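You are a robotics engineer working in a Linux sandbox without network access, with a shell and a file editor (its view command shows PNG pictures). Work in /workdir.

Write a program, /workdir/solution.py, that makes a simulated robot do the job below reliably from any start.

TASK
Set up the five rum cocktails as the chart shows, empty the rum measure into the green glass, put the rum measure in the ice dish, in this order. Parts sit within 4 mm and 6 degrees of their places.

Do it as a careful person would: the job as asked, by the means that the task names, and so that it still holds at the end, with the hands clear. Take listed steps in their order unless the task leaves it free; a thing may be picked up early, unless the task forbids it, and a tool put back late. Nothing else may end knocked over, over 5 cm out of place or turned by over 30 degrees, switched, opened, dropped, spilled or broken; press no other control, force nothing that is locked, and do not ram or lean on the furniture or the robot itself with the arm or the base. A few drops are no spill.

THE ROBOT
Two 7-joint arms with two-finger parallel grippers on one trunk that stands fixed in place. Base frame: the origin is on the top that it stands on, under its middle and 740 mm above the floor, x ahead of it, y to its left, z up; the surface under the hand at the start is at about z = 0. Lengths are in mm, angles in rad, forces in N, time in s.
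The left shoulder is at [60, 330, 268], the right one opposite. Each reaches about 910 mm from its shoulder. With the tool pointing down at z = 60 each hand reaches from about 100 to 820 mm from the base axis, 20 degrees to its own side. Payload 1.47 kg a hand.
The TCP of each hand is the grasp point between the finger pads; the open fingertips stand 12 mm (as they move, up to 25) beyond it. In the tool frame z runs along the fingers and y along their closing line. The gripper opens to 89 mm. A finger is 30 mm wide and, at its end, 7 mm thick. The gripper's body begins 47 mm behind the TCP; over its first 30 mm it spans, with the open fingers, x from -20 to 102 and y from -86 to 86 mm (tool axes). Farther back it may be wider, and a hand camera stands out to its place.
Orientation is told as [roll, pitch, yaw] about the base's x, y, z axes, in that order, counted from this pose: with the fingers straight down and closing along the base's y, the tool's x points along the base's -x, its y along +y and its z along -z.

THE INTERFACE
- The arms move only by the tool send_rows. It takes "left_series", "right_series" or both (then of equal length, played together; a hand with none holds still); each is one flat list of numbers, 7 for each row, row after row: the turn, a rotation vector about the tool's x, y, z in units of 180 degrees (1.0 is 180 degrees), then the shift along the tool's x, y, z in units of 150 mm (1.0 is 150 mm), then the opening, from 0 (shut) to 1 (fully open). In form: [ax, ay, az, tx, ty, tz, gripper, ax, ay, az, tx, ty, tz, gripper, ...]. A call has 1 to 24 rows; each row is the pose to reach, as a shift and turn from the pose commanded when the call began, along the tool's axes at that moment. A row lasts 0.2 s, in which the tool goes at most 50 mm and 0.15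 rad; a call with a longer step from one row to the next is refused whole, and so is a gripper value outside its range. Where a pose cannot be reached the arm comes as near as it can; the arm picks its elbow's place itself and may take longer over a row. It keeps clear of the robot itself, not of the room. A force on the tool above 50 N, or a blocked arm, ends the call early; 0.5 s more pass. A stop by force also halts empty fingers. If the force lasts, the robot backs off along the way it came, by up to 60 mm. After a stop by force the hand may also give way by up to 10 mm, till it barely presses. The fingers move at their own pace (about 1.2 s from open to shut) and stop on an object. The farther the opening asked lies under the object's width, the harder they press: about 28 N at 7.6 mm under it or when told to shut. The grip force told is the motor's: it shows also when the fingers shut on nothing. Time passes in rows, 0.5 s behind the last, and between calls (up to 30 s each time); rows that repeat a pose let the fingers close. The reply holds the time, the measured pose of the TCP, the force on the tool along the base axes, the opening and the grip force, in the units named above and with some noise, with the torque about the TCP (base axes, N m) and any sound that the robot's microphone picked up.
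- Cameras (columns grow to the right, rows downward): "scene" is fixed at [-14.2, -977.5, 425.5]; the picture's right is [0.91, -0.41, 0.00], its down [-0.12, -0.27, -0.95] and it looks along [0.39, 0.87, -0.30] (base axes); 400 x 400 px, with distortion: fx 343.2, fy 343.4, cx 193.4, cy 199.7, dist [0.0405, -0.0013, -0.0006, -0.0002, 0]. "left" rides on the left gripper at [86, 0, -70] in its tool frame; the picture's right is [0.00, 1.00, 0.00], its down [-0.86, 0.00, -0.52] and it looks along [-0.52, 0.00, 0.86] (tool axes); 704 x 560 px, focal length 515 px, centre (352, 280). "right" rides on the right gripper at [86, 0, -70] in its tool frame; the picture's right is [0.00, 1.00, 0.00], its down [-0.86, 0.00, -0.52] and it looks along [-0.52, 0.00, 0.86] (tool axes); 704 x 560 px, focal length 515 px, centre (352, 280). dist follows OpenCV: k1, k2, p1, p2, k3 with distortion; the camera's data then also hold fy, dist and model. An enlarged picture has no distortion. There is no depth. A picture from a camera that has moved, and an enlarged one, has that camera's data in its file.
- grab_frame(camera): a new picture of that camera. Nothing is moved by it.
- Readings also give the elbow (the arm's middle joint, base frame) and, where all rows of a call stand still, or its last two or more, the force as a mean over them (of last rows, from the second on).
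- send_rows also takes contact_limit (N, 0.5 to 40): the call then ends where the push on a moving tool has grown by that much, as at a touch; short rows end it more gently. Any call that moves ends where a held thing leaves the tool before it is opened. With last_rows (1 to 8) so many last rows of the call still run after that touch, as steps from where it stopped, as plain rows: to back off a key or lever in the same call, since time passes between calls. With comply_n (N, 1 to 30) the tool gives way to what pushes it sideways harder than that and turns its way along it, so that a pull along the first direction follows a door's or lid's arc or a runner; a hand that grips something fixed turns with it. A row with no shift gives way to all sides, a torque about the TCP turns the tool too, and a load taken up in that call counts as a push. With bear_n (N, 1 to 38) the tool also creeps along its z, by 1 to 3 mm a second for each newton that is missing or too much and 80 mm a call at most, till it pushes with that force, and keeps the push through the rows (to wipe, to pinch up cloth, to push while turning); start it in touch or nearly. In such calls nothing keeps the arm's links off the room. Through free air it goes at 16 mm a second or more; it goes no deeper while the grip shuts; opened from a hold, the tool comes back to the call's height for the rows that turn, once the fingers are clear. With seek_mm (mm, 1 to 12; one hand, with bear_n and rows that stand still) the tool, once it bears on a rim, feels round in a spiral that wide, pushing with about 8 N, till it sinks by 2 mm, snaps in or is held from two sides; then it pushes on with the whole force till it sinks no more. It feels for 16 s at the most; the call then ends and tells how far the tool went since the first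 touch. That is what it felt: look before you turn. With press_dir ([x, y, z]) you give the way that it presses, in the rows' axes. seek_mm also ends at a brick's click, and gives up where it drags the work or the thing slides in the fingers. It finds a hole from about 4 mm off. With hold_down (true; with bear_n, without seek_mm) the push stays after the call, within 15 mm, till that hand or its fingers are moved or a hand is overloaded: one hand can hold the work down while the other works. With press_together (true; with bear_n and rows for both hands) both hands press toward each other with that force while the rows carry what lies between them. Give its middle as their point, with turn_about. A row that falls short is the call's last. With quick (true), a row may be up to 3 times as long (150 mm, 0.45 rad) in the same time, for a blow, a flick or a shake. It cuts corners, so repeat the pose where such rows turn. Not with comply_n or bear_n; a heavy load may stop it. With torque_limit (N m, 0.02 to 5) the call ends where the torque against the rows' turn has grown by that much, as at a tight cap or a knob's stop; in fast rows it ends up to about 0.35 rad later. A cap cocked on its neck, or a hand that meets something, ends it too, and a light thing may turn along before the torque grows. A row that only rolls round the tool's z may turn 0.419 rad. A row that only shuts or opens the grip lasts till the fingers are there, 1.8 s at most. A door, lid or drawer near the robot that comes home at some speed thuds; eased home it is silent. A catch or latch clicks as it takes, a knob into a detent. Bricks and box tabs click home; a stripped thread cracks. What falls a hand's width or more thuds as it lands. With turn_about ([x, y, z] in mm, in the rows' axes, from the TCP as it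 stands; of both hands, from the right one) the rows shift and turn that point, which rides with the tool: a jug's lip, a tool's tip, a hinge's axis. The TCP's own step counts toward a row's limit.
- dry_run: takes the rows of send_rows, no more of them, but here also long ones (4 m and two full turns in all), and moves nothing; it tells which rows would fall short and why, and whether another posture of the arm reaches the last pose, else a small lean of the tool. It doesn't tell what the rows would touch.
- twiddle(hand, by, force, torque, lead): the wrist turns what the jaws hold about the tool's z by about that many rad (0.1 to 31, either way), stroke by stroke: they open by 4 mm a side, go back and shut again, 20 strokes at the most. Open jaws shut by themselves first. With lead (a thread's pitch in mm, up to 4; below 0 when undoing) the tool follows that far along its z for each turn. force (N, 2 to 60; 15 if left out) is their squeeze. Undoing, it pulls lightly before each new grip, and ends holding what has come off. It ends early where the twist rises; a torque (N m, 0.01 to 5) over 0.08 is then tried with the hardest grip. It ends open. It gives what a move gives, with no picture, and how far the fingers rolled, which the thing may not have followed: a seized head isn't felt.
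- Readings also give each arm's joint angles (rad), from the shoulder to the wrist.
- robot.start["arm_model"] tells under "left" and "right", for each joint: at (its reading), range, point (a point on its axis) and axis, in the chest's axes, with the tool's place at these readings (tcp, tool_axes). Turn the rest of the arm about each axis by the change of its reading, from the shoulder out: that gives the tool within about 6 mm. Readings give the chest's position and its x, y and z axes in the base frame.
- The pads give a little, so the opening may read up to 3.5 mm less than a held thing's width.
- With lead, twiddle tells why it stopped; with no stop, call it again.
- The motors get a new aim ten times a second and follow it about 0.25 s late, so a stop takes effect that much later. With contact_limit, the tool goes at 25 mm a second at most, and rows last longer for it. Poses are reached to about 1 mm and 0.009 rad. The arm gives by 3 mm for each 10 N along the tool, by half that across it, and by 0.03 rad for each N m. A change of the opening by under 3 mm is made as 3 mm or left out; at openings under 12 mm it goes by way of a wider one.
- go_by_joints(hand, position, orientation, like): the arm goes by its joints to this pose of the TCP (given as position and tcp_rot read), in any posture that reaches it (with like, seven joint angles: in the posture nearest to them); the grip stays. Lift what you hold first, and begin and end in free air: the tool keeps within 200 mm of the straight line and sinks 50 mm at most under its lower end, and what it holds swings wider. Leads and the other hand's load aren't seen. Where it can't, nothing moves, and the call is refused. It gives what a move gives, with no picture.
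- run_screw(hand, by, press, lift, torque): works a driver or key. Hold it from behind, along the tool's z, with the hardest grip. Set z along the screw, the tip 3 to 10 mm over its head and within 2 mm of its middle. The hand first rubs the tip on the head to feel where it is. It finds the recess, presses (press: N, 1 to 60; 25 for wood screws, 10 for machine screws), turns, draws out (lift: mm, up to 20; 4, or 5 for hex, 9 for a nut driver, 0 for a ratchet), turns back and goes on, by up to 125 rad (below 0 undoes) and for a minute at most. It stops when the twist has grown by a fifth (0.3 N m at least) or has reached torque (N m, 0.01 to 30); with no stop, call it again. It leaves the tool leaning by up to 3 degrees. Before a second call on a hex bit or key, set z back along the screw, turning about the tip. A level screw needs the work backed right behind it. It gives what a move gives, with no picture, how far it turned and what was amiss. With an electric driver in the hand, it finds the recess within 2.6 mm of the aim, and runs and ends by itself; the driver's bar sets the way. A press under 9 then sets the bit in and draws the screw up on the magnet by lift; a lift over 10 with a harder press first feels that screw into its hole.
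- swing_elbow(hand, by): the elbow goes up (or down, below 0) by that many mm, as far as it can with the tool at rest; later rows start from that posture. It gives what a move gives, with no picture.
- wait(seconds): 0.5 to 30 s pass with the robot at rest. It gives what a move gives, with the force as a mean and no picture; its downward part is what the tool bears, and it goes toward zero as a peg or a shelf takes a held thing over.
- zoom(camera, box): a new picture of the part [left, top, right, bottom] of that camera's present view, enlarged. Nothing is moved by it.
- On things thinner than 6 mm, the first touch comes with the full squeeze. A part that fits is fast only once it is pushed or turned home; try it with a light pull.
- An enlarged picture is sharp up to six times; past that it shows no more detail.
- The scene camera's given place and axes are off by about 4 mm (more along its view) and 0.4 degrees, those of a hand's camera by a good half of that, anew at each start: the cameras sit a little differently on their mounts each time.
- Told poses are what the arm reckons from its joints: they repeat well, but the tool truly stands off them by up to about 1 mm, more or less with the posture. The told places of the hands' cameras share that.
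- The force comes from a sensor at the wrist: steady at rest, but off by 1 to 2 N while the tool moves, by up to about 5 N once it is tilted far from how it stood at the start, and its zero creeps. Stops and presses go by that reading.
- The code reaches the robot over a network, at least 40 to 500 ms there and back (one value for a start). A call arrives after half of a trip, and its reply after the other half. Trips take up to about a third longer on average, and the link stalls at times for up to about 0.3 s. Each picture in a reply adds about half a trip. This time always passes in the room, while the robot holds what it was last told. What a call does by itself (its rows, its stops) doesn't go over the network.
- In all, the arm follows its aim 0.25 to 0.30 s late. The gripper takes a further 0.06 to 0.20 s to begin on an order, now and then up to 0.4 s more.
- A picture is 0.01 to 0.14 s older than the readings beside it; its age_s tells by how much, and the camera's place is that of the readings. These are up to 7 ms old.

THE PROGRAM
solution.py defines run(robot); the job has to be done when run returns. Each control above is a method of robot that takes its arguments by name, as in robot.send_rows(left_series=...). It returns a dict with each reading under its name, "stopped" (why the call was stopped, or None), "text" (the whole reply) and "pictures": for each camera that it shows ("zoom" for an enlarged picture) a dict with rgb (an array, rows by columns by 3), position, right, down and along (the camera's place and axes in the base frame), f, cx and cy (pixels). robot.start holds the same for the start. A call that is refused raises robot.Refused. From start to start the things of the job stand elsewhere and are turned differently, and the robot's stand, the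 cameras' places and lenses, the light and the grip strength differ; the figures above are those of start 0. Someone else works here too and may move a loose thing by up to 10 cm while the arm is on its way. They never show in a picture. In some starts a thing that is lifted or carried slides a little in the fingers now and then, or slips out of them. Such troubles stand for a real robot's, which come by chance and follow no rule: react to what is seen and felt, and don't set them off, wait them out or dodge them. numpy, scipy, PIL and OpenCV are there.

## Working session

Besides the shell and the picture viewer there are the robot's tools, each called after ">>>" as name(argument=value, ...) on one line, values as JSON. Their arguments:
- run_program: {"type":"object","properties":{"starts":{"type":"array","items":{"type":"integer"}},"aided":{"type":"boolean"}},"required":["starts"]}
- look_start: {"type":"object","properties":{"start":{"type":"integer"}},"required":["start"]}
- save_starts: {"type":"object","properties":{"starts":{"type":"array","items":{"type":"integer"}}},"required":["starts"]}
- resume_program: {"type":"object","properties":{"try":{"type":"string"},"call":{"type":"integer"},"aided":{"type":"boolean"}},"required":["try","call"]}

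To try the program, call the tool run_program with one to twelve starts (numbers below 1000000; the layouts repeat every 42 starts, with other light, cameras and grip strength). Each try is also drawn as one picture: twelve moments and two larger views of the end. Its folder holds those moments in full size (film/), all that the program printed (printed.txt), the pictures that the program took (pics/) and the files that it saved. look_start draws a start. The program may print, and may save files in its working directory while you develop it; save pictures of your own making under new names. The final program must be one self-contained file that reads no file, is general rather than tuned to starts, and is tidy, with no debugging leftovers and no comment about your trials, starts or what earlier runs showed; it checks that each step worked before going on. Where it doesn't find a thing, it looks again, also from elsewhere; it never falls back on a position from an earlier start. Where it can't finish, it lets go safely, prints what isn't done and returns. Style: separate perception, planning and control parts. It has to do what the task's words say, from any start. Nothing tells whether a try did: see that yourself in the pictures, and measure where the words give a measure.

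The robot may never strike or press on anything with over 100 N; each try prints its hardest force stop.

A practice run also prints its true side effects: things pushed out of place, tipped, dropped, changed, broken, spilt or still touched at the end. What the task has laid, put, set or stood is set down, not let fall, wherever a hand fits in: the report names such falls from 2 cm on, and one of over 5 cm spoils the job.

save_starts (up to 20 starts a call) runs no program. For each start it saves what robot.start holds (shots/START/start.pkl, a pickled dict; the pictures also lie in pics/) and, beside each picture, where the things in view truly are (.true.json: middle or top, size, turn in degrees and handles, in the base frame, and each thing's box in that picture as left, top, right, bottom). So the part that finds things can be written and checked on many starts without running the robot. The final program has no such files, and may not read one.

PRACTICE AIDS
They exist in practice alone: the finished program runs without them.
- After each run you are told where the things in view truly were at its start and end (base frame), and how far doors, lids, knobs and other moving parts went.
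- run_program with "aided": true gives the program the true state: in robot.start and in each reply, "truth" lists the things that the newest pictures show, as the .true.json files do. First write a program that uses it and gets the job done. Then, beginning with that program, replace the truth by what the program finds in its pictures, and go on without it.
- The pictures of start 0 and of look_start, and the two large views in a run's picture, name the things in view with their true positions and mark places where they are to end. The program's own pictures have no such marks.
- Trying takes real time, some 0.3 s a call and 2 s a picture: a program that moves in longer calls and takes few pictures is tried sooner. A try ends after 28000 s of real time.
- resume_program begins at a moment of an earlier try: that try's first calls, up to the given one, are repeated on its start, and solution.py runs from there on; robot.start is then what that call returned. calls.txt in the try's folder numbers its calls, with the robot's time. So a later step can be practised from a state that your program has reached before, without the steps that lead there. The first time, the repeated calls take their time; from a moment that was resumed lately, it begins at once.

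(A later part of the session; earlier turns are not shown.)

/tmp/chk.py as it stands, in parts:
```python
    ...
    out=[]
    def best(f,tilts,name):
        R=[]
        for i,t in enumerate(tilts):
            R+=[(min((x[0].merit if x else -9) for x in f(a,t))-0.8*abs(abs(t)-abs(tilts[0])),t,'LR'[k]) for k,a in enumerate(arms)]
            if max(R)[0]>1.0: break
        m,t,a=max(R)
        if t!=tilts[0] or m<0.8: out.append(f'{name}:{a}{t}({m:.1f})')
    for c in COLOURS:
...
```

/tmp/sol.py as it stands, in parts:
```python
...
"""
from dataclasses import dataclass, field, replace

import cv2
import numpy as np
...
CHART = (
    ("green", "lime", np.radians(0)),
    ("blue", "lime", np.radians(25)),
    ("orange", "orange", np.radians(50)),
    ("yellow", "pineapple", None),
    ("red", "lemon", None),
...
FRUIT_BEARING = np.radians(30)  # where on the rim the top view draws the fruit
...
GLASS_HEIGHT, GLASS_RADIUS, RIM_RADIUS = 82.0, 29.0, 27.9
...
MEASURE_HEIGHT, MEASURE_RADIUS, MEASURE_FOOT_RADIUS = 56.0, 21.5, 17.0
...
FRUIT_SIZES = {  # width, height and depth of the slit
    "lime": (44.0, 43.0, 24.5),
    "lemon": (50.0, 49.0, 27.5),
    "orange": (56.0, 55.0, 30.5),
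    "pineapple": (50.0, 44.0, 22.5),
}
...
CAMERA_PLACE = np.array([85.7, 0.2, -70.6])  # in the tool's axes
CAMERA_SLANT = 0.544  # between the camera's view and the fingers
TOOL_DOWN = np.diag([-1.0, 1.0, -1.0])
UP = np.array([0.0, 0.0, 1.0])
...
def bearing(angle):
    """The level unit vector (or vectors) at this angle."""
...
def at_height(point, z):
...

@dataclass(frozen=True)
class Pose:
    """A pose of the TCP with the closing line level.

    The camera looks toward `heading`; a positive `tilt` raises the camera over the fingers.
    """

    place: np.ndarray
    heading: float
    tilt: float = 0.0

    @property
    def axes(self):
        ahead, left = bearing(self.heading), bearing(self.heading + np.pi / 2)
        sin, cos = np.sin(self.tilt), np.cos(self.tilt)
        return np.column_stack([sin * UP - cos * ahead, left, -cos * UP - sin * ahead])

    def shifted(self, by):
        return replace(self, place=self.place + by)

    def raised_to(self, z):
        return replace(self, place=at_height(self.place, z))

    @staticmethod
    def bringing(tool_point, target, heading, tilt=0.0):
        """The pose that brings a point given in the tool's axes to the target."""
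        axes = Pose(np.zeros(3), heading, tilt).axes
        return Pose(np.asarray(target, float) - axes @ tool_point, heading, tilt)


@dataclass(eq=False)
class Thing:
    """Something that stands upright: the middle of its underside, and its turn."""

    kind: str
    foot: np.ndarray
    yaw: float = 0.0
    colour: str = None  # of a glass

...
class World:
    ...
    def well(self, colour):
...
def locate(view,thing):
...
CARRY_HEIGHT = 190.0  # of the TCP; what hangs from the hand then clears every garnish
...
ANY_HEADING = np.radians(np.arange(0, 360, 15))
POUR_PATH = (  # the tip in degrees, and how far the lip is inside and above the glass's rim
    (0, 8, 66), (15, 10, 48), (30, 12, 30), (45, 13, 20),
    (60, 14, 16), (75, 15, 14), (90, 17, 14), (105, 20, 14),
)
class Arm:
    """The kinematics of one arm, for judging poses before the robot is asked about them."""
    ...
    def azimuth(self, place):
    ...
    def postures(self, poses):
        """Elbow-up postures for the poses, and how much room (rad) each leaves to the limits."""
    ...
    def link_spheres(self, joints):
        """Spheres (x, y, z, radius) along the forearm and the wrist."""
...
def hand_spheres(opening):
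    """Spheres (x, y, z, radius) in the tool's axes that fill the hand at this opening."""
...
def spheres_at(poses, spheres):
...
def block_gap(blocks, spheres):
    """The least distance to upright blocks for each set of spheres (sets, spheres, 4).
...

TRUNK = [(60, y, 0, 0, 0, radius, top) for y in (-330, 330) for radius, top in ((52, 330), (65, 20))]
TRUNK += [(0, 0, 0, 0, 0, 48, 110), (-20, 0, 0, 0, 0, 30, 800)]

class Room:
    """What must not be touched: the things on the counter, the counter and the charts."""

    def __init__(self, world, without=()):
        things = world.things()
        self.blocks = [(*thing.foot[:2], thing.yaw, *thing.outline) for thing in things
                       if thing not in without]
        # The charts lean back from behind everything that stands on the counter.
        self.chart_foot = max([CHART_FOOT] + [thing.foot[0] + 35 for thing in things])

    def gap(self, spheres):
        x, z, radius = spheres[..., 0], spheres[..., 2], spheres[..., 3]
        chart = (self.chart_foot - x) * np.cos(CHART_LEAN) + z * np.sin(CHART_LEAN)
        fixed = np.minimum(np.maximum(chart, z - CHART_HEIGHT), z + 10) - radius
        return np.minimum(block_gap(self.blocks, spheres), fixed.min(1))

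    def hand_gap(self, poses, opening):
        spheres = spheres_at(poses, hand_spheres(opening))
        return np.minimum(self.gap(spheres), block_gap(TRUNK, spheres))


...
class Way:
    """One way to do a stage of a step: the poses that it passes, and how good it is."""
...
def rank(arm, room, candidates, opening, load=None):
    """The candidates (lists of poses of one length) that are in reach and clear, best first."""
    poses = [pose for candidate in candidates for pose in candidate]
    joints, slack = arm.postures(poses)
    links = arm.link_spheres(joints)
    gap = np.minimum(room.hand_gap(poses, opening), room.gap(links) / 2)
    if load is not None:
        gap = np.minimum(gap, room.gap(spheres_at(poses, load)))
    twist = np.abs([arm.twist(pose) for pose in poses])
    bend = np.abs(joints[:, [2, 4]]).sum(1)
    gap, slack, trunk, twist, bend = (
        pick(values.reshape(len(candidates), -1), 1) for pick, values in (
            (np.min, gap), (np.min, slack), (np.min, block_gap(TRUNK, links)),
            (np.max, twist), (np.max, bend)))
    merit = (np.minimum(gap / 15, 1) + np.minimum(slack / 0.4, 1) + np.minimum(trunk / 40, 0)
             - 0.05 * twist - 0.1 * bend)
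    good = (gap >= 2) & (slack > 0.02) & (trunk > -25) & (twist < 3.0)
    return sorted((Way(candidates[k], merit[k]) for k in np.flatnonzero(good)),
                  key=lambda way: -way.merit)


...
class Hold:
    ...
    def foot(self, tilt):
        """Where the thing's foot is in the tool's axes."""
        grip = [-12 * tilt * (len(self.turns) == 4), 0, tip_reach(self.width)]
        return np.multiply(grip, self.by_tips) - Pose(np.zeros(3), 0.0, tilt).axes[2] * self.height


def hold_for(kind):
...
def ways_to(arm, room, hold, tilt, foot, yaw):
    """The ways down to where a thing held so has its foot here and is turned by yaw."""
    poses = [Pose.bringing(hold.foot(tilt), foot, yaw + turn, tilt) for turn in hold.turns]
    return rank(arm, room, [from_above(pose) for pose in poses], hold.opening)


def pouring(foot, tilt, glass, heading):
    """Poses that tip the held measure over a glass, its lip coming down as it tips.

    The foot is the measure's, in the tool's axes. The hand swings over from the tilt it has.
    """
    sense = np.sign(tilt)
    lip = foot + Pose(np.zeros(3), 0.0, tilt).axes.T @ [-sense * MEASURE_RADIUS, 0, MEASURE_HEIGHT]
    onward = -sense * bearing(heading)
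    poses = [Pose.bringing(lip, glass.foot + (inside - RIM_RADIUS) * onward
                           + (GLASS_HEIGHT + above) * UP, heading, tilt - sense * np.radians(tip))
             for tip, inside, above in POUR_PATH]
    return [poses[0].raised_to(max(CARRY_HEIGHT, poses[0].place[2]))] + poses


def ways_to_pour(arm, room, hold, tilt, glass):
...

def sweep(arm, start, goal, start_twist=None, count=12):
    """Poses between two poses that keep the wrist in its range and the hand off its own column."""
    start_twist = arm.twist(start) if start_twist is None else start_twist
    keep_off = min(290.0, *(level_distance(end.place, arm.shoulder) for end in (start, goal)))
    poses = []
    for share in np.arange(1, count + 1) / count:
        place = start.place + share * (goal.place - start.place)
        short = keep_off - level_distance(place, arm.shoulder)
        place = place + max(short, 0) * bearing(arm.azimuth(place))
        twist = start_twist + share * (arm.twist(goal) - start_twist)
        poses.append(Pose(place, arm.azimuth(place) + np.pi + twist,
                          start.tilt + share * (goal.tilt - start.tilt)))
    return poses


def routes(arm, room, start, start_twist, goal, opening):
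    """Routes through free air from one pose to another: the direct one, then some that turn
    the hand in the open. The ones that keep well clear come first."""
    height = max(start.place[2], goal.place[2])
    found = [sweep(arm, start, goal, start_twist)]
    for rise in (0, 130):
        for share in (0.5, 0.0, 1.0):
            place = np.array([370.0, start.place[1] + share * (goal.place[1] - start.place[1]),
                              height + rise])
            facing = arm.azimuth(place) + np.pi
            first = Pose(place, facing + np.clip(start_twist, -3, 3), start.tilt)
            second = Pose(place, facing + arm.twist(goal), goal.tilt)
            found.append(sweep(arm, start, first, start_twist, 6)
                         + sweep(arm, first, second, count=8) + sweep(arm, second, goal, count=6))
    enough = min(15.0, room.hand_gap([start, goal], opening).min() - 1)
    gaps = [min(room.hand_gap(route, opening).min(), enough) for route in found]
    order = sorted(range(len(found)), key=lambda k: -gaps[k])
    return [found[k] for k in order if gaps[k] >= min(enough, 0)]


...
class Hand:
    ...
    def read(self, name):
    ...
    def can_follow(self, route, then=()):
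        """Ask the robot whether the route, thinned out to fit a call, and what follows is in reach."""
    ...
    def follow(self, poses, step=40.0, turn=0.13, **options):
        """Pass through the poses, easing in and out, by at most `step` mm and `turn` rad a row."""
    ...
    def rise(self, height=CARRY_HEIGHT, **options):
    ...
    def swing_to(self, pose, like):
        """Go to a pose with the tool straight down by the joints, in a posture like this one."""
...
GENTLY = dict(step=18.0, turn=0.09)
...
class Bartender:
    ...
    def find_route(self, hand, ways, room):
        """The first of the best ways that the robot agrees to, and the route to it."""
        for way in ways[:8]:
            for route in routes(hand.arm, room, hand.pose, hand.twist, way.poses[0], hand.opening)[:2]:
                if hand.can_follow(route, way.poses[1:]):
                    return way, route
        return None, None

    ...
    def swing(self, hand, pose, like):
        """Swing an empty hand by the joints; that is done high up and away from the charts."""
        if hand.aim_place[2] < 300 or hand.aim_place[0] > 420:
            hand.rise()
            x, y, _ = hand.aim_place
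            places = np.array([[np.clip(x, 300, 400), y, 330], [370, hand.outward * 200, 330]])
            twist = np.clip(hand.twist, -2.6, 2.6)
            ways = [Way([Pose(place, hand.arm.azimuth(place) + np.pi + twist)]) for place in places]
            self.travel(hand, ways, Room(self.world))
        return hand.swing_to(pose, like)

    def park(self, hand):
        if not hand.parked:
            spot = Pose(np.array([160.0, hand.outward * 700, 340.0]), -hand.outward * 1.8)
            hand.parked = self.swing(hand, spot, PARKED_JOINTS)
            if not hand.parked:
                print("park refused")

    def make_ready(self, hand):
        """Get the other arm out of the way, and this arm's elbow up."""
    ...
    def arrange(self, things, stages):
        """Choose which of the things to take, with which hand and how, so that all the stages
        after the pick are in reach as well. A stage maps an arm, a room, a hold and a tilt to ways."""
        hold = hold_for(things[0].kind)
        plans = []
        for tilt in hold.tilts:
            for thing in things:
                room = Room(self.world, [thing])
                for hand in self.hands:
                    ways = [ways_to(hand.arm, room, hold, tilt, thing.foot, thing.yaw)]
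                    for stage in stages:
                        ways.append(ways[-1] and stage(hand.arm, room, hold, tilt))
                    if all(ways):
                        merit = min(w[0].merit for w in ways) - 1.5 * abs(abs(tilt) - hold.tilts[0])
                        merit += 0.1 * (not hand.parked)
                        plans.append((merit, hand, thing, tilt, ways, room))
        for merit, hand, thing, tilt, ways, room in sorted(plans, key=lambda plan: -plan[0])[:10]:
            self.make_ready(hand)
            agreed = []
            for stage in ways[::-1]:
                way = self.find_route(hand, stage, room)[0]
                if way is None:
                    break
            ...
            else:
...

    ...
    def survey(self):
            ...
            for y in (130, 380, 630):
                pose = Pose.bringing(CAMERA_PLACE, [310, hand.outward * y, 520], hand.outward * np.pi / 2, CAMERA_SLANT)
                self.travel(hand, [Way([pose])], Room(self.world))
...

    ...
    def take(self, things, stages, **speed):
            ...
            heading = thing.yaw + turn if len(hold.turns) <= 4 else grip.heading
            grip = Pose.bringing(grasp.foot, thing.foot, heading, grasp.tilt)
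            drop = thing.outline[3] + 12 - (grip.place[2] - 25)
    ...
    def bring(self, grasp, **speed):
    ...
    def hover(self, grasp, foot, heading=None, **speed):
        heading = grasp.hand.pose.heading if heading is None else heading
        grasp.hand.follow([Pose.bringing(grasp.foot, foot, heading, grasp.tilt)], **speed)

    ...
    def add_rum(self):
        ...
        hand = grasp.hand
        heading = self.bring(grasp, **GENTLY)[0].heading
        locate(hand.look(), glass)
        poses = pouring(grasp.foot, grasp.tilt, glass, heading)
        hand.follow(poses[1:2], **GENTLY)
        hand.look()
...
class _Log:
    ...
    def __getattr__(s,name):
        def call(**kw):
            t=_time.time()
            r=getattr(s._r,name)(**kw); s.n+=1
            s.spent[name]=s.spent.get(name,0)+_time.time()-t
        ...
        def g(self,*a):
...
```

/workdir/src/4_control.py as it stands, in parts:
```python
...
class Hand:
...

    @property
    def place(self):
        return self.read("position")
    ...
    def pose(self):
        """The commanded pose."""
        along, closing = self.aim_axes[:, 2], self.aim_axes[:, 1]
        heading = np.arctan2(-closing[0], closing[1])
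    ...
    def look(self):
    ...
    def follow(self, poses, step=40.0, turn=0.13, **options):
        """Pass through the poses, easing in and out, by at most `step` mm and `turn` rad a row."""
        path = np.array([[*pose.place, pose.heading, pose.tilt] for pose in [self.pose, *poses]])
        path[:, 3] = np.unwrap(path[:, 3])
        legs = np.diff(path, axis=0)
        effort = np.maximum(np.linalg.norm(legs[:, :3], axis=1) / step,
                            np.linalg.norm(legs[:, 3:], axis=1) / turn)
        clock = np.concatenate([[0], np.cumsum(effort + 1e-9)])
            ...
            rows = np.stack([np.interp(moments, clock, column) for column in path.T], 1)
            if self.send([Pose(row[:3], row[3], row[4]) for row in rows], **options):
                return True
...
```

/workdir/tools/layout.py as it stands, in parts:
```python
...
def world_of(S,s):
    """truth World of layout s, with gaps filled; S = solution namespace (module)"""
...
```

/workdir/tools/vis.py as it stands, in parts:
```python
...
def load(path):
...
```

```bash
cd /workdir && python3 - <<'E'
s=open('src/3_planning.py').read()
a=s.index("TRUNK = [(60"); b=s.index("class Room:")
s=s[:a]+'''def trunk_gap(arm, spheres, own_radius):
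    """The gap to the middle post and the arms' columns, with the margins that the robot keeps."""
    x, y, _ = arm.shoulder
    return block_gap([(x, y, 0, 0, 0, own_radius, 330), (x, -y, 0, 0, 0, 97, 350),
                      (0, 0, 0, 0, 0, 60, 110), (-20, 0, 0, 0, 0, own_radius - 35, 800)], spheres)


'''+s[b:]
a=s.index("    def hand_gap(self"); b=s.index("@dataclass\nclass Way")
s=s[:a].rstrip()+"\n\n\n"+s[b:]
a=s.index("    links = arm.link_spheres(joints)"); b=s.index("    return sorted((Way(")
s=s[:a]+'''    hand, links = spheres_at(poses, hand_spheres(opening)), arm.link_spheres(joints)
    gap = np.minimum(room.gap(hand), room.gap(links) / 2)
    if load is not None:
        gap = np.minimum(gap, room.gap(spheres_at(poses, load)))
    trunk = np.minimum(trunk_gap(arm, hand, 85), trunk_gap(arm, links, 45))
    twist = np.abs([arm.twist(pose) for pose in poses])
    bend = np.abs(joints[:, [2, 4]]).sum(1)
    gap, slack, trunk = (np.reshape(v, (len(candidates), -1)).min(1) for v in (gap, slack, trunk))
    twist, bend = (np.reshape(v, (len(candidates), -1)).max(1) for v in (twist, bend))
    merit = (np.minimum(gap / 10, 1) + np.minimum(slack, 0.5) + np.minimum(trunk / 25, 1)
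             - 0.05 * twist - 0.1 * bend)
    good = (gap >= 2) & (slack > -0.03) & (trunk > -15) & (twist < 3.0)
'''+s[b:]
a=s.index("    enough = min(15.0"); b=s.index("    order = sorted(range(len(found))")
s=s[:a]+'''
    def gap(poses):
        hand = spheres_at(poses, hand_spheres(opening))
        return np.minimum(room.gap(hand), trunk_gap(arm, hand, 85) + 15).min()

    enough = min(15.0, gap([start, goal]) - 1)
    gaps = [min(gap(route), enough) for route in found]
'''+s[b:]
open('src/3_planning.py','w').write(s)
s=open('src/5_job.py').read()
a=s.index("        if hand.aim_place[2] < 300 or"); b=s.index("    def park(self")
s=s[:a]+'''        hand.rise()
        x, y, z = hand.aim_place
        if z > 300 and x < 420 and hand.swing_to(pose, like):
            return True
        for place in ([np.clip(x, 330, 400), y, 330], [370, hand.outward * 200, 330],
                      [350, hand.outward * 450, 360]):
            twist = np.clip(hand.twist, -2.6, 2.6)
            way = Way([Pose(np.array(place, float), hand.arm.azimuth(place) + np.pi + twist)])
            route = self.find_route(hand, [way], Room(self.world))[1]
            if route:
                hand.follow(route)
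                if hand.swing_to(pose, like):
                    return True
        return False

'''+s[b:]
s=s.replace("hand.can_follow(route, way.poses[1:])","hand.can_follow(route, way.poses[1:] + [way.poses[-1].shifted(-6 * UP)])")
s=s.replace("- 1.5 * abs(abs(tilt) - hold.tilts[0])","- abs(abs(tilt) - hold.tilts[0])")
open('src/5_job.py','w').write(s)
E
python3 tools/build.py stub /tmp/sol.py; sed -i 's/-0.8\*abs/-1.0*abs/; s/if max(R)\[0\]>1.0: break/if max(R)[0]>1.9: break/; s/or m<0.8/or m<1.5/' /tmp/chk.py; (OMP_NUM_THREADS=1 python3 /tmp/chk.py 0 > /tmp/a.txt & OMP_NUM_THREADS=1 python3 /tmp/chk.py 1 > /tmp/b.txt; wait); sort -n /tmp/a.txt /tmp/b.txt | grep -v incomplete; python3 tools/build.py stub - runs/020_start0 440
```

```text
0 iceg:L-0.25(1.9) frg:L0.25(1.4) frb:L0.25(2.1) fry:L-0.25(2.1) rum:L0.95(0.4)
2 iceg:L-0.45(1.2) iceb:L-0.45(1.5) iceo:L-0.25(1.9) frg:R-0.65(1.3) frb:L0.25(2.1) fry:R-0.65(1.5) frr:L0.25(2.2) rum:L-0.65(1.7)
3 iceg:R0.45(1.9) frg:L0.0(1.3) rum:R0.8(0.5)
4 frg:R-0.25(1.7) fry:L0.45(2.0)
6 blue:L-0.3(2.0) orange:R0.3(2.2) iceo:L-0.25(2.0)
7 yellow:L-0.3(2.0) frg:R-0.45(1.7) frb:R-0.25(1.7) fro:L0.25(2.1) fry:R-0.25(1.9) frr:R-0.25(1.9)
8 yellow:L-0.3(1.4) iceg:L-0.45(1.7) iceb:L-0.25(2.0) iceo:L-0.45(1.8) rum:L-0.65(0.6)
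9 green:R0.3(2.1) iceg:L-0.25(2.0) iceb:L-0.25(2.0) frg:L0.25(1.6) rum:L-0.65(0.3)
10 frg:L0.25(2.1) rum:L0.95(0.7)
11 iceb:L-0.25(1.9)
12 frg:R-0.25(1.8) frb:R-0.25(1.8) fry:R-0.25(1.9) frr:R0.25(1.9)
13 frg:L0.25(2.1)
14 iceg:L-0.45(1.6) iceb:R-0.25(2.1) iceo:R0.25(2.1) frg:R-0.45(1.5) frb:R-0.25(1.7) fry:R-0.45(1.7) frr:L0.25(2.2) rum:R-0.65(1.8)
15 iceg:R-0.25(1.9) iceb:R0.25(2.0) iceo:R-0.25(1.4) frg:L0.25(2.1) rum:L0.95(0.5)
16 iceb:R0.25(2.2) iceo:R-0.25(2.2) frg:R-0.25(1.8) frb:R-0.25(1.8) fro:R-0.25(1.9) fry:R-0.25(1.9) frr:R-0.25(2.0) rum:R-0.65(1.8)
17 red:R-0.3(1.7) iceg:L-0.25(2.1) frg:R-0.65(1.4) rum:L-0.65(1.0)
18 iceg:L-0.25(1.9) iceb:L-0.25(1.9) iceo:L-0.45(1.7) rum:L-0.65(1.7)
21 iceg:L-0.25(1.7) iceb:L-0.65(1.3) iceo:L-0.25(1.9) rum:L-0.65(0.4)
23 frg:R-0.45(1.5) fry:L0.45(2.0)
24 iceg:R0.25(2.1) iceo:L-0.25(1.9) frg:L0.25(1.5) frb:L-0.25(1.7) fry:L0.25(2.2) rum:R0.8(1.1)
26 rum:L-0.65(1.6)
28 iceg:R0.25(2.2) frg:R-0.65(1.3)
31 iceg:R-0.45(1.7) iceb:R0.25(2.0) iceo:L-0.45(1.7) frg:L0.45(1.8) rum:L0.8(0.3)
32 iceg:L-0.25(1.8) fry:L0.25(2.2) frr:L0.25(2.2) rum:R0.65(1.9)
33 yellow:R-0.3(1.8) red:L0.3(2.1) iceo:R-0.25(2.1) fry:R-0.25(1.8) frr:R-0.25(2.0)
36 iceg:L-0.25(1.9) iceb:L-0.45(1.7) iceo:R0.25(2.1) frg:L0.25(0.6) frb:L-0.45(1.7) fry:L0.25(2.0) rum:R-0.65(1.4)
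38 blue:R0.3(2.2) iceg:L-0.25(2.0) iceb:L-0.25(2.0) frg:R-0.65(1.3) fry:L0.25(1.9) rum:L-0.65(0.4)
39 frg:R-0.45(1.5) frb:L0.25(1.9) fry:L0.25(2.2) rum:L-0.65(1.5)
40 frg:R-0.25(1.8)
41 iceg:R-0.25(2.0) iceo:R0.25(2.1) frg:L0.45(1.9) rum:L0.8(1.5)
```

>>> resume_program(try="020_start0", call=440, aided=true)

```text
start 0: the program ran to its end; ended at 734 s after 5 calls; force stops 0; side effects: none; picture: runs/023_start0/film.png
truly, at the start (base frame, mm): tasting board middle [219.0, -27.0, 11.0], turned 75.0 degrees; green glass middle [454.0, -157.0, 41.0], turned 34.0 degrees; ice block middle [280.0, 376.0, 20.0], turned -34.0 degrees; lime wheel middle [288.0, -374.0, 27.0], turned -101.0 degrees; blue glass middle [505.0, 218.0, 41.0], turned -179.0 degrees; ice block middle [334.0, 351.0, 20.0], turned -27.0 degrees; lime wheel middle [221.0, -361.0, 27.0], turned -101.0 degrees; orange glass middle [448.0, -40.0, 41.0], turned -144.0 degrees; ice block middle [305.0, 431.0, 20.0], turned -20.0 degrees; orange wheel middle [355.0, -388.0, 33.0], turned -101.0 degrees; yellow glass middle [421.0, -493.0, 41.0], turned -10.0 degrees; pineapple wedge middle [255.0, -368.0, 27.0], turned -101.0 degrees; red glass middle [388.0, 103.0, 41.0], turned -96.0 degrees; lemon wheel middle [321.0, -381.0, 30.0], turned -101.0 degrees; rum measure middle [416.0, 219.0, 28.0], turned -91.0 degrees; dish top [320.0, 391.0, 4.0], turned -25.0 degrees
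truly, at the end (base frame, mm): tasting board middle [219.0, -27.0, 11.0], turned 75.0 degrees; green glass middle [160.0, -201.0, 54.0], turned 15.0 degrees; lime wheel middle [177.0, -86.0, 92.0], turned -75.0 degrees; blue glass middle [184.0, -113.0, 54.0], turned -105.0 degrees; lime wheel middle [153.0, -174.0, 92.0], turned -75.0 degrees; orange glass middle [208.0, -26.0, 54.0], turned -154.0 degrees; orange wheel middle [202.0, 1.0, 92.0], turned -75.0 degrees; yellow glass middle [231.0, 64.0, 54.0], turned 69.0 degrees; pineapple wedge middle [224.0, 91.0, 93.0], turned 106.0 degrees; red glass middle [255.0, 154.0, 54.0], turned -78.0 degrees; lemon wheel middle [321.0, -381.0, 30.0], turned -101.0 degrees; rum measure middle [416.0, 219.0, 28.0], turned -91.0 degrees; ice dish middle [320.0, 391.0, 7.0], turned -25.0 degrees; recipe chart middle [660.0, 192.0, 133.0], turned -89.0 degrees
EXC send:555 < follow:571 < swing:674 < park:682 < make_ready:690 < arrange:715 < take:744 < add_rum:869 < g:957 < serve:906 Trouble('the left arm fell short')
real 6s {'dry_run': 3, 'send_rows': 1}
```

```bash
cd /workdir && sed -n '325,329p' runs/020_start0/calls.txt; wc -l runs/020_start0/calls.txt; python3 - <<'E'
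s=open('src/9_dev.py').read()
s=s.replace("r=getattr(s._r,name)(**kw); s.n+=1","s.n+=1\n            try: r=getattr(s._r,name)(**kw)\n            except s.Refused as x: print('REFUSED',name,str(x)[:150]); s.log.append(dict(call='refused',n=s.n,kw=kw,pics={})); raise")
open('src/9_dev.py','w').write(s)
s=open('src/3_planning.py').read()
s=s.replace("(0, 8, 66), (15, 10, 48), (30, 12, 30), (45, 13, 20),","(22, 11, 42), (32, 12, 30), (45, 13, 20),")
open('src/3_planning.py','w').write(s)
s=open('/tmp/chk.py').read()
s=s.replace("    def best(f,tilts,name):\n","    def best(f,tilts,name):\n        if len(sys.argv)>2 and name!='rum': return\n")
open('/tmp/chk.py','w').write(s)
E
sed -i 's/if e\[.call.\] in(.dry_run.,/if e["call"] in("refused","dry_run",/' tools/lg.py
python3 tools/build.py stub /tmp/sol.py;  (OMP_NUM_THREADS=1 python3 /tmp/chk.py 0 r > /tmp/a.txt & OMP_NUM_THREADS=1 python3 /tmp/chk.py 1 r > /tmp/b.txt; wait); sort -n /tmp/a.txt /tmp/b.txt | grep rum | tr '\n' ' '
```

```text
325 542.1 s dry_run
326 544.5 s send_rows
327 545.9 s dry_run
328 546.4 s dry_run
329 546.8 s dry_run
443 runs/020_start0/calls.txt
0 rum:L0.8(0.6) 2 rum:L-0.65(1.7) 3 rum:R0.8(0.6) 8 rum:R-0.65(1.7) 9 rum:L-0.65(0.3) 10 rum:L-0.65(1.1) 13 rum:L-0.65(1.9) 15 rum:L0.95(0.5) 17 rum:L-0.65(1.1) 18 rum:L-0.65(1.8) 21 rum:R-0.65(0.6) 24 rum:R0.8(1.4) 26 rum:L-0.65(1.7) 28 rum:R0.65(1.9) 31 rum:L-0.65(0.4) 38 rum:L-0.65(0.4) 39 rum:R-0.65(1.8) 41 rum:L-0.65(1.9) 
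```

```bash
cd /workdir && python3 - <<'E'
s=open('src/9_dev.py').read()
s=s.replace("s.n+=1\n            try: r=getattr(s._r,name)(**kw)\n            except s.Refused as x: print('REFUSED',name,str(x)[:150]); s.log.append(dict(call='refused',n=s.n,kw=kw,pics={})); raise","try: r=getattr(s._r,name)(**kw)\n            except s.Refused as x: print('REFUSED',name,str(x)[:150]); raise\n            s.n+=1")
open('src/9_dev.py','w').write(s)
E
cat > /tmp/chk2.py <<'E'
import sys;sys.path[:0]=['/tmp','/workdir/tools']
import sol as S,pickle,numpy as np,time
from sol import *
from layout import world_of
np.set_printoptions(precision=2,suppress=True,linewidth=200)
for s in(0,3,9,15,21,31,38):
    w=world_of(S,s)
    st=pickle.load(open(f'/workdir/shots/{s}/start.pkl','rb'))
    arms=[Arm(st['arm_model'][k],np.array(st['chest position'])) for k in('left','right')]
    for c,k,_ in CHART:
        w.glasses[c].foot=w.well(c);o=w.board.yaw+FRUIT_BEARING
        w.garnishes[c]=Thing(k,w.well(c)+27.9*bearing(o)+(82-FRUIT_SIZES[k][2])*UP,o)
    w.ice=[];w.fruit=[]
    m=w.measure;room=Room(w,[m]);g=w.glasses['green'];H=hold_for('measure')
    print('==',s,'g',g.foot[:2].round(),'m',m.foot[:2],'d',w.dish.foot[:2])
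    for a,n in zip(arms,'LR'):
        print(' ',n,*[f'{t}:'+'/'.join('%.1f'%x[0].merit if x else '--' for x in[ways_to(a,room,H,t,m.foot,0),ways_to_pour(a,room,H,t,g),ways_to(a,room,H,t,w.dish.foot+4*UP,0)]) for t in(1.1,0.95,0.8,0.65,0.45,-0.3,-0.5,-0.65,-0.8)])
E
python3 /tmp/chk2.py
```

```text
== 0 g [ 160. -202.] m [416. 219.] d [320. 391.]
  L 1.1:2.1/0.7/1.9 0.95:2.2/0.6/1.8 0.8:2.3/0.6/1.8 0.65:2.3/--/1.9 0.45:2.3/--/1.9 -0.3:2.5/--/2.2 -0.5:2.4/--/2.2 -0.65:2.4/--/2.1 -0.8:2.4/0.7/2.2
  R 1.1:2.3/0.2/2.2 0.95:2.3/0.0/2.1 0.8:2.5/0.1/2.1 0.65:2.5/0.0/2.1 0.45:2.5/--/2.2 -0.3:2.4/-0.1/2.1 -0.5:2.4/0.0/2.0 -0.65:2.4/-0.0/2.0 -0.8:2.3/0.1/2.0
== 3 g [180. 216.] m [501. 411.] d [332. 441.]
  L 1.1:2.2/0.0/1.9 0.95:2.2/0.1/1.8 0.8:2.2/-0.1/1.9 0.65:2.3/-0.0/1.9 0.45:2.4/0.1/2.0 -0.3:2.3/0.4/2.3 -0.5:2.2/0.1/2.2 -0.65:2.2/-0.0/2.1 -0.8:1.7/-0.1/2.2
  R 1.1:2.3/0.6/2.2 0.95:2.3/0.6/2.1 0.8:1.9/0.6/2.2 0.65:--/0.3/2.1 0.45:--/0.1/2.2 -0.3:--/0.1/-- -0.5:--/0.2/2.0 -0.65:--/0.5/2.0 -0.8:1.7/0.6/2.0
== 9 g [241. 354.] m [421. 388.] d [191. 556.]
  L 1.1:2.1/0.4/1.8 0.95:2.2/-0.2/1.8 0.8:2.3/--/1.8 0.65:2.3/--/1.9 0.45:2.3/0.1/1.9 -0.3:2.4/0.3/2.2 -0.5:2.4/0.5/2.2 -0.65:2.4/0.5/2.2 -0.8:2.4/0.4/2.2
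  R 1.1:2.3/--/-- 0.95:2.3/--/-- 0.8:2.4/--/-- 0.65:2.5/--/-- 0.45:2.5/--/-- -0.3:--/--/-- -0.5:2.3/--/-- -0.65:2.3/--/-- -0.8:2.3/--/--
== 15 g [ 137. -185.] m [368. 275.] d [230. 353.]
  L 1.1:2.0/0.7/1.8 0.95:2.1/0.7/1.7 0.8:2.2/--/1.7 0.65:2.3/--/1.7 0.45:2.3/--/1.7 -0.3:2.5/0.2/1.9 -0.5:2.5/--/2.0 -0.65:2.5/--/2.1 -0.8:2.5/--/2.2
  R 1.1:2.3/0.2/2.2 0.95:2.3/0.0/2.1 0.8:2.4/0.1/2.0 0.65:2.5/0.1/2.0 0.45:2.5/0.1/2.1 -0.3:2.4/-0.0/2.1 -0.5:2.4/0.1/2.0 -0.65:2.3/0.1/2.0 -0.8:2.3/0.1/2.0
== 21 g [235. 256.] m [441. 394.] d [192. 449.]
  L 1.1:2.1/0.6/1.8 0.95:2.2/0.4/1.7 0.8:2.3/--/1.7 0.65:2.3/--/1.7 0.45:2.3/0.1/1.8 -0.3:2.4/0.6/1.9 -0.5:2.4/0.7/2.0 -0.65:2.3/0.6/2.1 -0.8:2.3/0.6/2.2
  R 1.1:2.4/--/1.5 0.95:2.4/--/1.7 0.8:2.5/--/1.5 0.65:2.5/0.7/1.3 0.45:2.5/1.2/1.0 -0.3:--/1.1/-- -0.5:2.1/1.4/0.9 -0.65:2.3/0.8/1.3 -0.8:2.3/--/1.5
== 31 g [ 172. -220.] m [300.  64.] d [228. 376.]
  L 1.1:2.1/0.4/1.8 0.95:2.2/0.3/1.7 0.8:2.2/0.3/1.7 0.65:2.3/0.4/1.7 0.45:2.3/0.4/1.7 -0.3:2.5/--/1.9 -0.5:2.5/0.4/2.0 -0.65:2.5/0.6/2.1 -0.8:2.5/0.5/2.2
  R 1.1:2.3/0.0/2.2 0.95:2.3/-0.1/2.1 0.8:2.3/-0.1/2.0 0.65:2.4/--/2.0 0.45:2.5/--/2.1 -0.3:2.5/--/2.1 -0.5:2.5/0.1/2.0 -0.65:2.5/-0.0/2.0 -0.8:2.5/-0.1/2.0
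== 38 g [248. 314.] m [439. 484.] d [224. 557.]
  L 1.1:2.2/0.5/1.9 0.95:2.2/--/1.8 0.8:2.3/--/1.8 0.65:2.3/-0.4/1.9 0.45:2.4/0.2/2.0 -0.3:2.4/0.4/2.3 -0.5:2.4/0.7/2.2 -0.65:2.4/0.6/2.1 -0.8:2.3/0.6/2.2
  R 1.1:--/--/-- 0.95:--/--/-- 0.8:--/--/-- 0.65:--/--/-- 0.45:--/0.5/-- -0.3:--/0.9/-- -0.5:--/--/-- -0.65:--/--/-- -0.8:--/--/--
```

```bash
cd /workdir && python3 - <<'E'
s=open('src/1_facts.py').read()
a=s.index("@dataclass(frozen=True)\nclass Pose"); b=s.index("@dataclass(eq=False)")
s=s[:a]+'''@dataclass(frozen=True)
class Pose:
    """A pose of the TCP. The camera looks toward `heading`; a positive `tilt` raises the camera
    over the fingers; `roll` takes the closing line out of level."""

    place: np.ndarray
    heading: float
    tilt: float = 0.0
    roll: float = 0.0

    @staticmethod
    def of(place, axes):
        return Pose(place, *Rotation.from_matrix(axes @ TOOL_DOWN).as_euler("ZYX"))

    @cached_property
    def axes(self):
        return Rotation.from_euler("ZYX", self.angles).as_matrix() @ TOOL_DOWN

    @property
    def angles(self):
        return np.array([self.heading, self.tilt, self.roll])

    def shifted(self, by):
        return replace(self, place=self.place + by)

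    def raised_to(self, z):
        return replace(self, place=at_height(self.place, z))

    def bringing(self, tool_point, target):
        """This pose, shifted so that a point given in the tool's axes is at the target."""
        return replace(self, place=target - self.axes @ tool_point)


def aimed(heading, tilt=0.0):
    return Pose(np.zeros(3), heading, tilt)


'''+s[b:]
s=s.replace("from dataclasses import dataclass, field, replace\n","from dataclasses import dataclass, field, replace\nfrom functools import cached_property\n")
open('src/1_facts.py','w').write(s)

s=open('src/3_planning.py').read()
s=s.replace("Pose(np.zeros(3), 0.0, tilt).axes[2]","aimed(0, tilt).axes[2]")
s=s.replace("poses = [Pose.bringing(hold.foot(tilt), foot, yaw + turn, tilt) for turn in hold.turns]","poses = [aimed(yaw + turn, tilt).bringing(hold.foot(tilt), foot) for turn in hold.turns]")
a=s.index("def pouring("); b=s.index("def sweep(")
s=s[:a]+'''def pouring(foot, upright, onward, glass):
    """Poses that tip the held measure toward `onward` over a glass, its lip coming down as it tips.

    `foot` is the measure's, in the tool's axes; in the pose `upright` it stands upright.
    """
    lip = foot + upright.axes.T @ (MEASURE_RADIUS * onward + MEASURE_HEIGHT * UP)
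    poses = []
    for tip, inside, above in POUR_PATH:
        turn = Rotation.from_rotvec(np.radians(tip) * np.cross(UP, onward)).as_matrix()
        spot = glass.foot + (inside - RIM_RADIUS) * onward + (GLASS_HEIGHT + above) * UP
        poses.append(Pose.of(spot, turn @ upright.axes).bringing(lip, spot))
    return [poses[0].raised_to(max(CARRY_HEIGHT, poses[0].place[2]))] + poses


def ways_to_pour(arm, room, hold, tilt, glass):
    """The hand swings over from the tilt that it has. Tipping a little askew, it passes
    beside the upright, which helps near a column."""
    foot, upright = hold.foot(tilt), aimed(0, tilt).axes
    load = [(*(foot + upright.T @ [*(radius - 5) * bearing(angle)[:2], z]), 5)
            for radius, z in ((MEASURE_FOOT_RADIUS, 4), (19, 28), (MEASURE_RADIUS, 52))
            for angle in ANY_HEADING[::3]]
    ways = []
    for skew in (0, 0.3, -0.3, 0.55, -0.55):
        candidates = [pouring(foot, aimed(heading, tilt), -np.sign(tilt) * bearing(heading + skew), glass)
                      for heading in ANY_HEADING]
        ways += [Way(way.poses, way.merit - 0.5 * abs(skew))
                 for way in rank(arm, room, candidates, hold.width, np.array(load))]
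    return sorted(ways, key=lambda way: -way.merit)


'''+s[b:]
s=s.replace('''        poses.append(Pose(place, arm.azimuth(place) + np.pi + twist,
                          start.tilt + share * (goal.tilt - start.tilt)))''','''        lean = (start.angles + share * (goal.angles - start.angles))[1:]
        poses.append(Pose(place, arm.azimuth(place) + np.pi + twist, *lean))''')
s=s.replace("first = Pose(place, facing + np.clip(start_twist, -3, 3), start.tilt)","first = replace(start, place=place, heading=facing + np.clip(start_twist, -3, 3))")
s=s.replace("second = Pose(place, facing + arm.twist(goal), goal.tilt)","second = replace(first, heading=facing + arm.twist(goal))")
open('src/3_planning.py','w').write(s)

s=open('src/4_control.py').read()
a=s.index("        along, closing = self.aim_axes"); b=s.index("    @property\n    def twist")
s=s[:a]+"        return Pose.of(self.aim_place, self.aim_axes)\n\n"+s[b:]
s=s.replace("[[*pose.place, pose.heading, pose.tilt] for pose","[[*pose.place, *pose.angles] for pose").replace("Pose(row[:3], row[3], row[4])","Pose(row[:3], *row[3:])")
s=s.replace("np.linalg.norm(legs[:, 3:], axis=1) / turn)","np.abs(legs[:, 3:]) @ [1, 0.5, 0.5] / turn,\n                            np.linalg.norm(legs[:, 3:], axis=1) / turn)").replace("effort = np.maximum(np.linalg.norm(legs[:, :3], axis=1) / step,","effort = np.max([np.linalg.norm(legs[:, :3], axis=1) / step,").replace("np.linalg.norm(legs[:, 3:], axis=1) / turn)","np.linalg.norm(legs[:, 3:], axis=1) / turn], 0)")
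open('src/4_control.py','w').write(s)

s=open('src/5_job.py').read()
import re
s=s.replace("Pose.bringing(CAMERA_PLACE, [310, hand.outward * y, 520], hand.outward * np.pi / 2, CAMERA_SLANT)","aimed(hand.outward * np.pi / 2, CAMERA_SLANT).bringing(CAMERA_PLACE, [310, hand.outward * y, 520])")
s=s.replace("Pose.bringing(grasp.foot, thing.foot, heading, grasp.tilt)","aimed(heading, grasp.tilt).bringing(grasp.foot, thing.foot)")
s=s.replace("Pose.bringing(grasp.foot, foot, heading, grasp.tilt)","aimed(heading, grasp.tilt).bringing(grasp.foot, foot)")
s=s.replace('''        heading = self.bring(grasp, **GENTLY)[0].heading
        locate(hand.look(), glass)
        poses = pouring(grasp.foot, grasp.tilt, glass, heading)
''','''        poses = self.bring(grasp, **GENTLY)
        was = glass.foot
        locate(hand.look(), glass)
        poses = [pose.shifted(glass.foot - was) for pose in poses]
''')
open('src/5_job.py','w').write(s)
E
grep -n "effort" -A3 src/4_control.py | head; python3 tools/build.py stub /tmp/sol.py; sed -i 's/for t in(1.1,0.95,0.8,0.65,0.45,-0.3,-0.5,-0.65,-0.8)/for t in(1.1,0.95,0.8,0.65,-0.5,-0.65,-0.8)/' /tmp/chk2.py; time python3 /tmp/chk2.py
```

```text
108:        effort = np.max([np.linalg.norm(legs[:, :3], axis=1) / step,
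109-                            np.abs(legs[:, 3:]) @ [1, 0.5, 0.5] / turn,
110-                            np.linalg.norm(legs[:, 3:], axis=1) / turn], 0)
111:        clock = np.concatenate([[0], np.cumsum(effort + 1e-9)])
112-        calls = int(clock[-1] // (ROWS_PER_CALL - 4)) + 1
113-        span = clock[-1] / calls
114-        pace = np.array([0.4, *np.ones(int(np.ceil(max(span - 0.8, 0)))), 0.4, 0])
== 0 g [ 160. -202.] m [416. 219.] d [320. 391.]
  L 1.1:2.1/0.7/1.9 0.95:2.2/0.6/1.8 0.8:2.3/0.6/1.8 0.65:2.3/--/1.9 -0.5:2.4/--/2.2 -0.65:2.4/--/2.1 -0.8:2.4/0.7/2.2
  R 1.1:2.3/0.2/2.2 0.95:2.3/0.0/2.1 0.8:2.5/0.1/2.1 0.65:2.5/0.0/2.1 -0.5:2.4/0.0/2.0 -0.65:2.4/-0.0/2.0 -0.8:2.3/0.1/2.0
== 3 g [180. 216.] m [501. 411.] d [332. 441.]
  L 1.1:2.2/0.0/1.9 0.95:2.2/0.1/1.8 0.8:2.2/-0.1/1.9 0.65:2.3/-0.0/1.9 -0.5:2.2/0.1/2.2 -0.65:2.2/-0.0/2.1 -0.8:1.7/-0.1/2.2
  R 1.1:2.3/0.6/2.2 0.95:2.3/0.6/2.1 0.8:1.9/0.6/2.2 0.65:--/0.3/2.1 -0.5:--/0.2/2.0 -0.65:--/0.5/2.0 -0.8:1.7/0.6/2.0
== 9 g [241. 354.] m [421. 388.] d [191. 556.]
  L 1.1:2.1/0.4/1.8 0.95:2.2/-0.2/1.8 0.8:2.3/--/1.8 0.65:2.3/--/1.9 -0.5:2.4/0.5/2.2 -0.65:2.4/0.5/2.2 -0.8:2.4/0.4/2.2
  R 1.1:2.3/--/-- 0.95:2.3/--/-- 0.8:2.4/--/-- 0.65:2.5/--/-- -0.5:2.3/--/-- -0.65:2.3/--/-- -0.8:2.3/--/--
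== 15 g [ 137. -185.] m [368. 275.] d [230. 353.]
  L 1.1:2.0/0.7/1.8 0.95:2.1/0.7/1.7 0.8:2.2/--/1.7 0.65:2.3/--/1.7 -0.5:2.5/--/2.0 -0.65:2.5/--/2.1 -0.8:2.5/--/2.2
  R 1.1:2.3/0.2/2.2 0.95:2.3/0.0/2.1 0.8:2.4/0.1/2.0 0.65:2.5/0.1/2.0 -0.5:2.4/0.1/2.0 -0.65:2.3/0.1/2.0 -0.8:2.3/0.1/2.0
== 21 g [235. 256.] m [441. 394.] d [192. 449.]
  L 1.1:2.1/0.6/1.8 0.95:2.2/0.4/1.7 0.8:2.3/--/1.7 0.65:2.3/--/1.7 -0.5:2.4/0.7/2.0 -0.65:2.3/0.6/2.1 -0.8:2.3/0.6/2.2
  R 1.1:2.4/--/1.5 0.95:2.4/--/1.7 0.8:2.5/--/1.5 0.65:2.5/0.7/1.3 -0.5:2.1/1.4/0.9 -0.65:2.3/0.8/1.3 -0.8:2.3/--/1.5
== 31 g [ 172. -220.] m [300.  64.] d [228. 376.]
  L 1.1:2.1/0.4/1.8 0.95:2.2/0.3/1.7 0.8:2.2/0.3/1.7 0.65:2.3/0.4/1.7 -0.5:2.5/0.4/2.0 -0.65:2.5/0.6/2.1 -0.8:2.5/0.5/2.2
  R 1.1:2.3/0.0/2.2 0.95:2.3/-0.1/2.1 0.8:2.3/-0.1/2.0 0.65:2.4/--/2.0 -0.5:2.5/0.1/2.0 -0.65:2.5/-0.0/2.0 -0.8:2.5/-0.1/2.0
== 38 g [248. 314.] m [439. 484.] d [224. 557.]
  L 1.1:2.2/0.5/1.9 0.95:2.2/--/1.8 0.8:2.3/--/1.8 0.65:2.3/-0.4/1.9 -0.5:2.4/0.7/2.2 -0.65:2.4/0.6/2.1 -0.8:2.3/0.6/2.2
  R 1.1:--/--/-- 0.95:--/--/-- 0.8:--/--/-- 0.65:--/--/-- -0.5:--/--/-- -0.65:--/--/-- -0.8:--/--/--
real	0m47.212s
user	0m44.655s
sys	0m1.289s
```

```bash
cd /workdir && cat > /tmp/chk4.py <<'E'
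import sys;sys.path[:0]=['/tmp','/workdir/tools']
import sol as S,pickle,numpy as np,time
from sol import *
from layout import world_of
np.set_printoptions(precision=2,suppress=True,linewidth=200)
s=9
w=world_of(S,s)
st=pickle.load(open(f'/workdir/shots/{s}/start.pkl','rb'))
a=Arm(st['arm_model']['left'],np.array(st['chest position']))
for c,k,_ in CHART:
    w.glasses[c].foot=w.well(c);o=w.board.yaw+FRUIT_BEARING
    w.garnishes[c]=Thing(k,w.well(c)+27.9*bearing(o)+(82-FRUIT_SIZES[k][2])*UP,o)
w.ice=[];w.fruit=[]
m=w.measure;room=Room(w,[m]);g=w.glasses['green'];H=hold_for('measure')
for t in(0.9,-0.6):
  for skew in(0,0.3,0.55):
    for h in(0,1.57,3.14,4.71):
        P=pouring(H.foot(t),aimed(h,t),-np.sign(t)*bearing(h+skew),g)
        j,sl=a.postures(P);hand=spheres_at(P,hand_spheres(42));L=a.link_spheres(j)
        print(t,skew,h,'gap',room.gap(hand).round(),'tr',np.minimum(trunk_gap(a,hand,85),trunk_gap(a,L,45)).min().round(),'sl',sl.min().round(2),'link',room.gap(L).min().round())
E
python3 /tmp/chk4.py
```

```text
0.9 0 0 gap [51.  2. -4. -3. -4. -5. -1. -2.] tr -103.0 sl -1.0 link 43.0
0.9 0 1.57 gap [67. 18. 11.  6.  7.  9. 11. -4.] tr -5.0 sl 0.03 link 116.0
0.9 0 3.14 gap [67. 18. 11.  6.  7.  9. 12. 15.] tr -72.0 sl -0.81 link -4.0
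0.9 0 4.71 gap [50. -4. -4. -6. -6. -5. -4. -4.] tr -1.0 sl 0.04 link 152.0
0.9 0.3 0 gap [52.  3.  4. -3. -1.  1.  0.  0.] tr -93.0 sl -1.0 link 77.0
0.9 0.3 1.57 gap [ 62.  12.   5.  -3.  -1.   1.   5. -14.] tr 40.0 sl 0.22 link 108.0
0.9 0.3 3.14 gap [64. 12.  5. -3. -1.  1.  5.  8.] tr -72.0 sl -0.66 link -1.0
0.9 0.3 4.71 gap [53.  3.  2. -3. -1.  1.  5.  8.] tr -59.0 sl -0.18 link 149.0
0.9 0.55 0 gap [52.  5. -0. -5. -6. -3.  0.  0.] tr -27.0 sl -1.97 link 122.0
0.9 0.55 1.57 gap [59.  7. -0. -5. -6. -3.  0. -1.] tr 42.0 sl 0.31 link 119.0
0.9 0.55 3.14 gap [58.  7. -0. -5. -6. -3.  0.  5.] tr -72.0 sl -0.64 link 1.0
0.9 0.55 4.71 gap [48.  4. -0. -5. -6. -3.  0.  5.] tr -98.0 sl -1.0 link 34.0
-0.6 0 0 gap [64. 16.  9.  9. 12. 14. 17. 16.] tr -63.0 sl -0.16 link 108.0
-0.6 0 1.57 gap [52. -4. -4. -6. -6. -6. -2. -1.] tr -3.0 sl 0.03 link 135.0
-0.6 0 3.14 gap [54. -2. -2. -2. -2. -3. -1.  3.] tr -105.0 sl -1.0 link 64.0
-0.6 0 4.71 gap [65. 16.  9.  9. 12. 14. 17. 17.] tr -8.0 sl 0.02 link 69.0
-0.6 0.3 0 gap [61. 12.  1.  1.  5.  8. 11. 14.] tr -67.0 sl -0.16 link 127.0
-0.6 0.3 1.57 gap [55.  1.  1.  1.  4.  4.  7. 12.] tr -43.0 sl -0.13 link 133.0
-0.6 0.3 3.14 gap [54.  6.  1.  1.  3.  2. -1. -1.] tr -87.0 sl -1.0 link 107.0
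-0.6 0.3 4.71 gap [60. 12.  1.  1.  5.  8. 11. 10.] tr 26.0 sl 0.17 link 64.0
-0.6 0.55 0 gap [56.  8. -0. -4. -1.  2.  5.  9.] tr -67.0 sl -0.59 link 131.0
-0.6 0.55 1.57 gap [51.  5. -0. -4. -1.  2.  5.  8.] tr -81.0 sl -1.0 link 96.0
-0.6 0.55 3.14 gap [54.  8. -0. -4. -1.  1. -2. -4.] tr -55.0 sl -0.16 link 107.0
-0.6 0.55 4.71 gap [57.  8. -0. -4. -1.  2.  5.  9.] tr 37.0 sl 0.24 link 76.0
```

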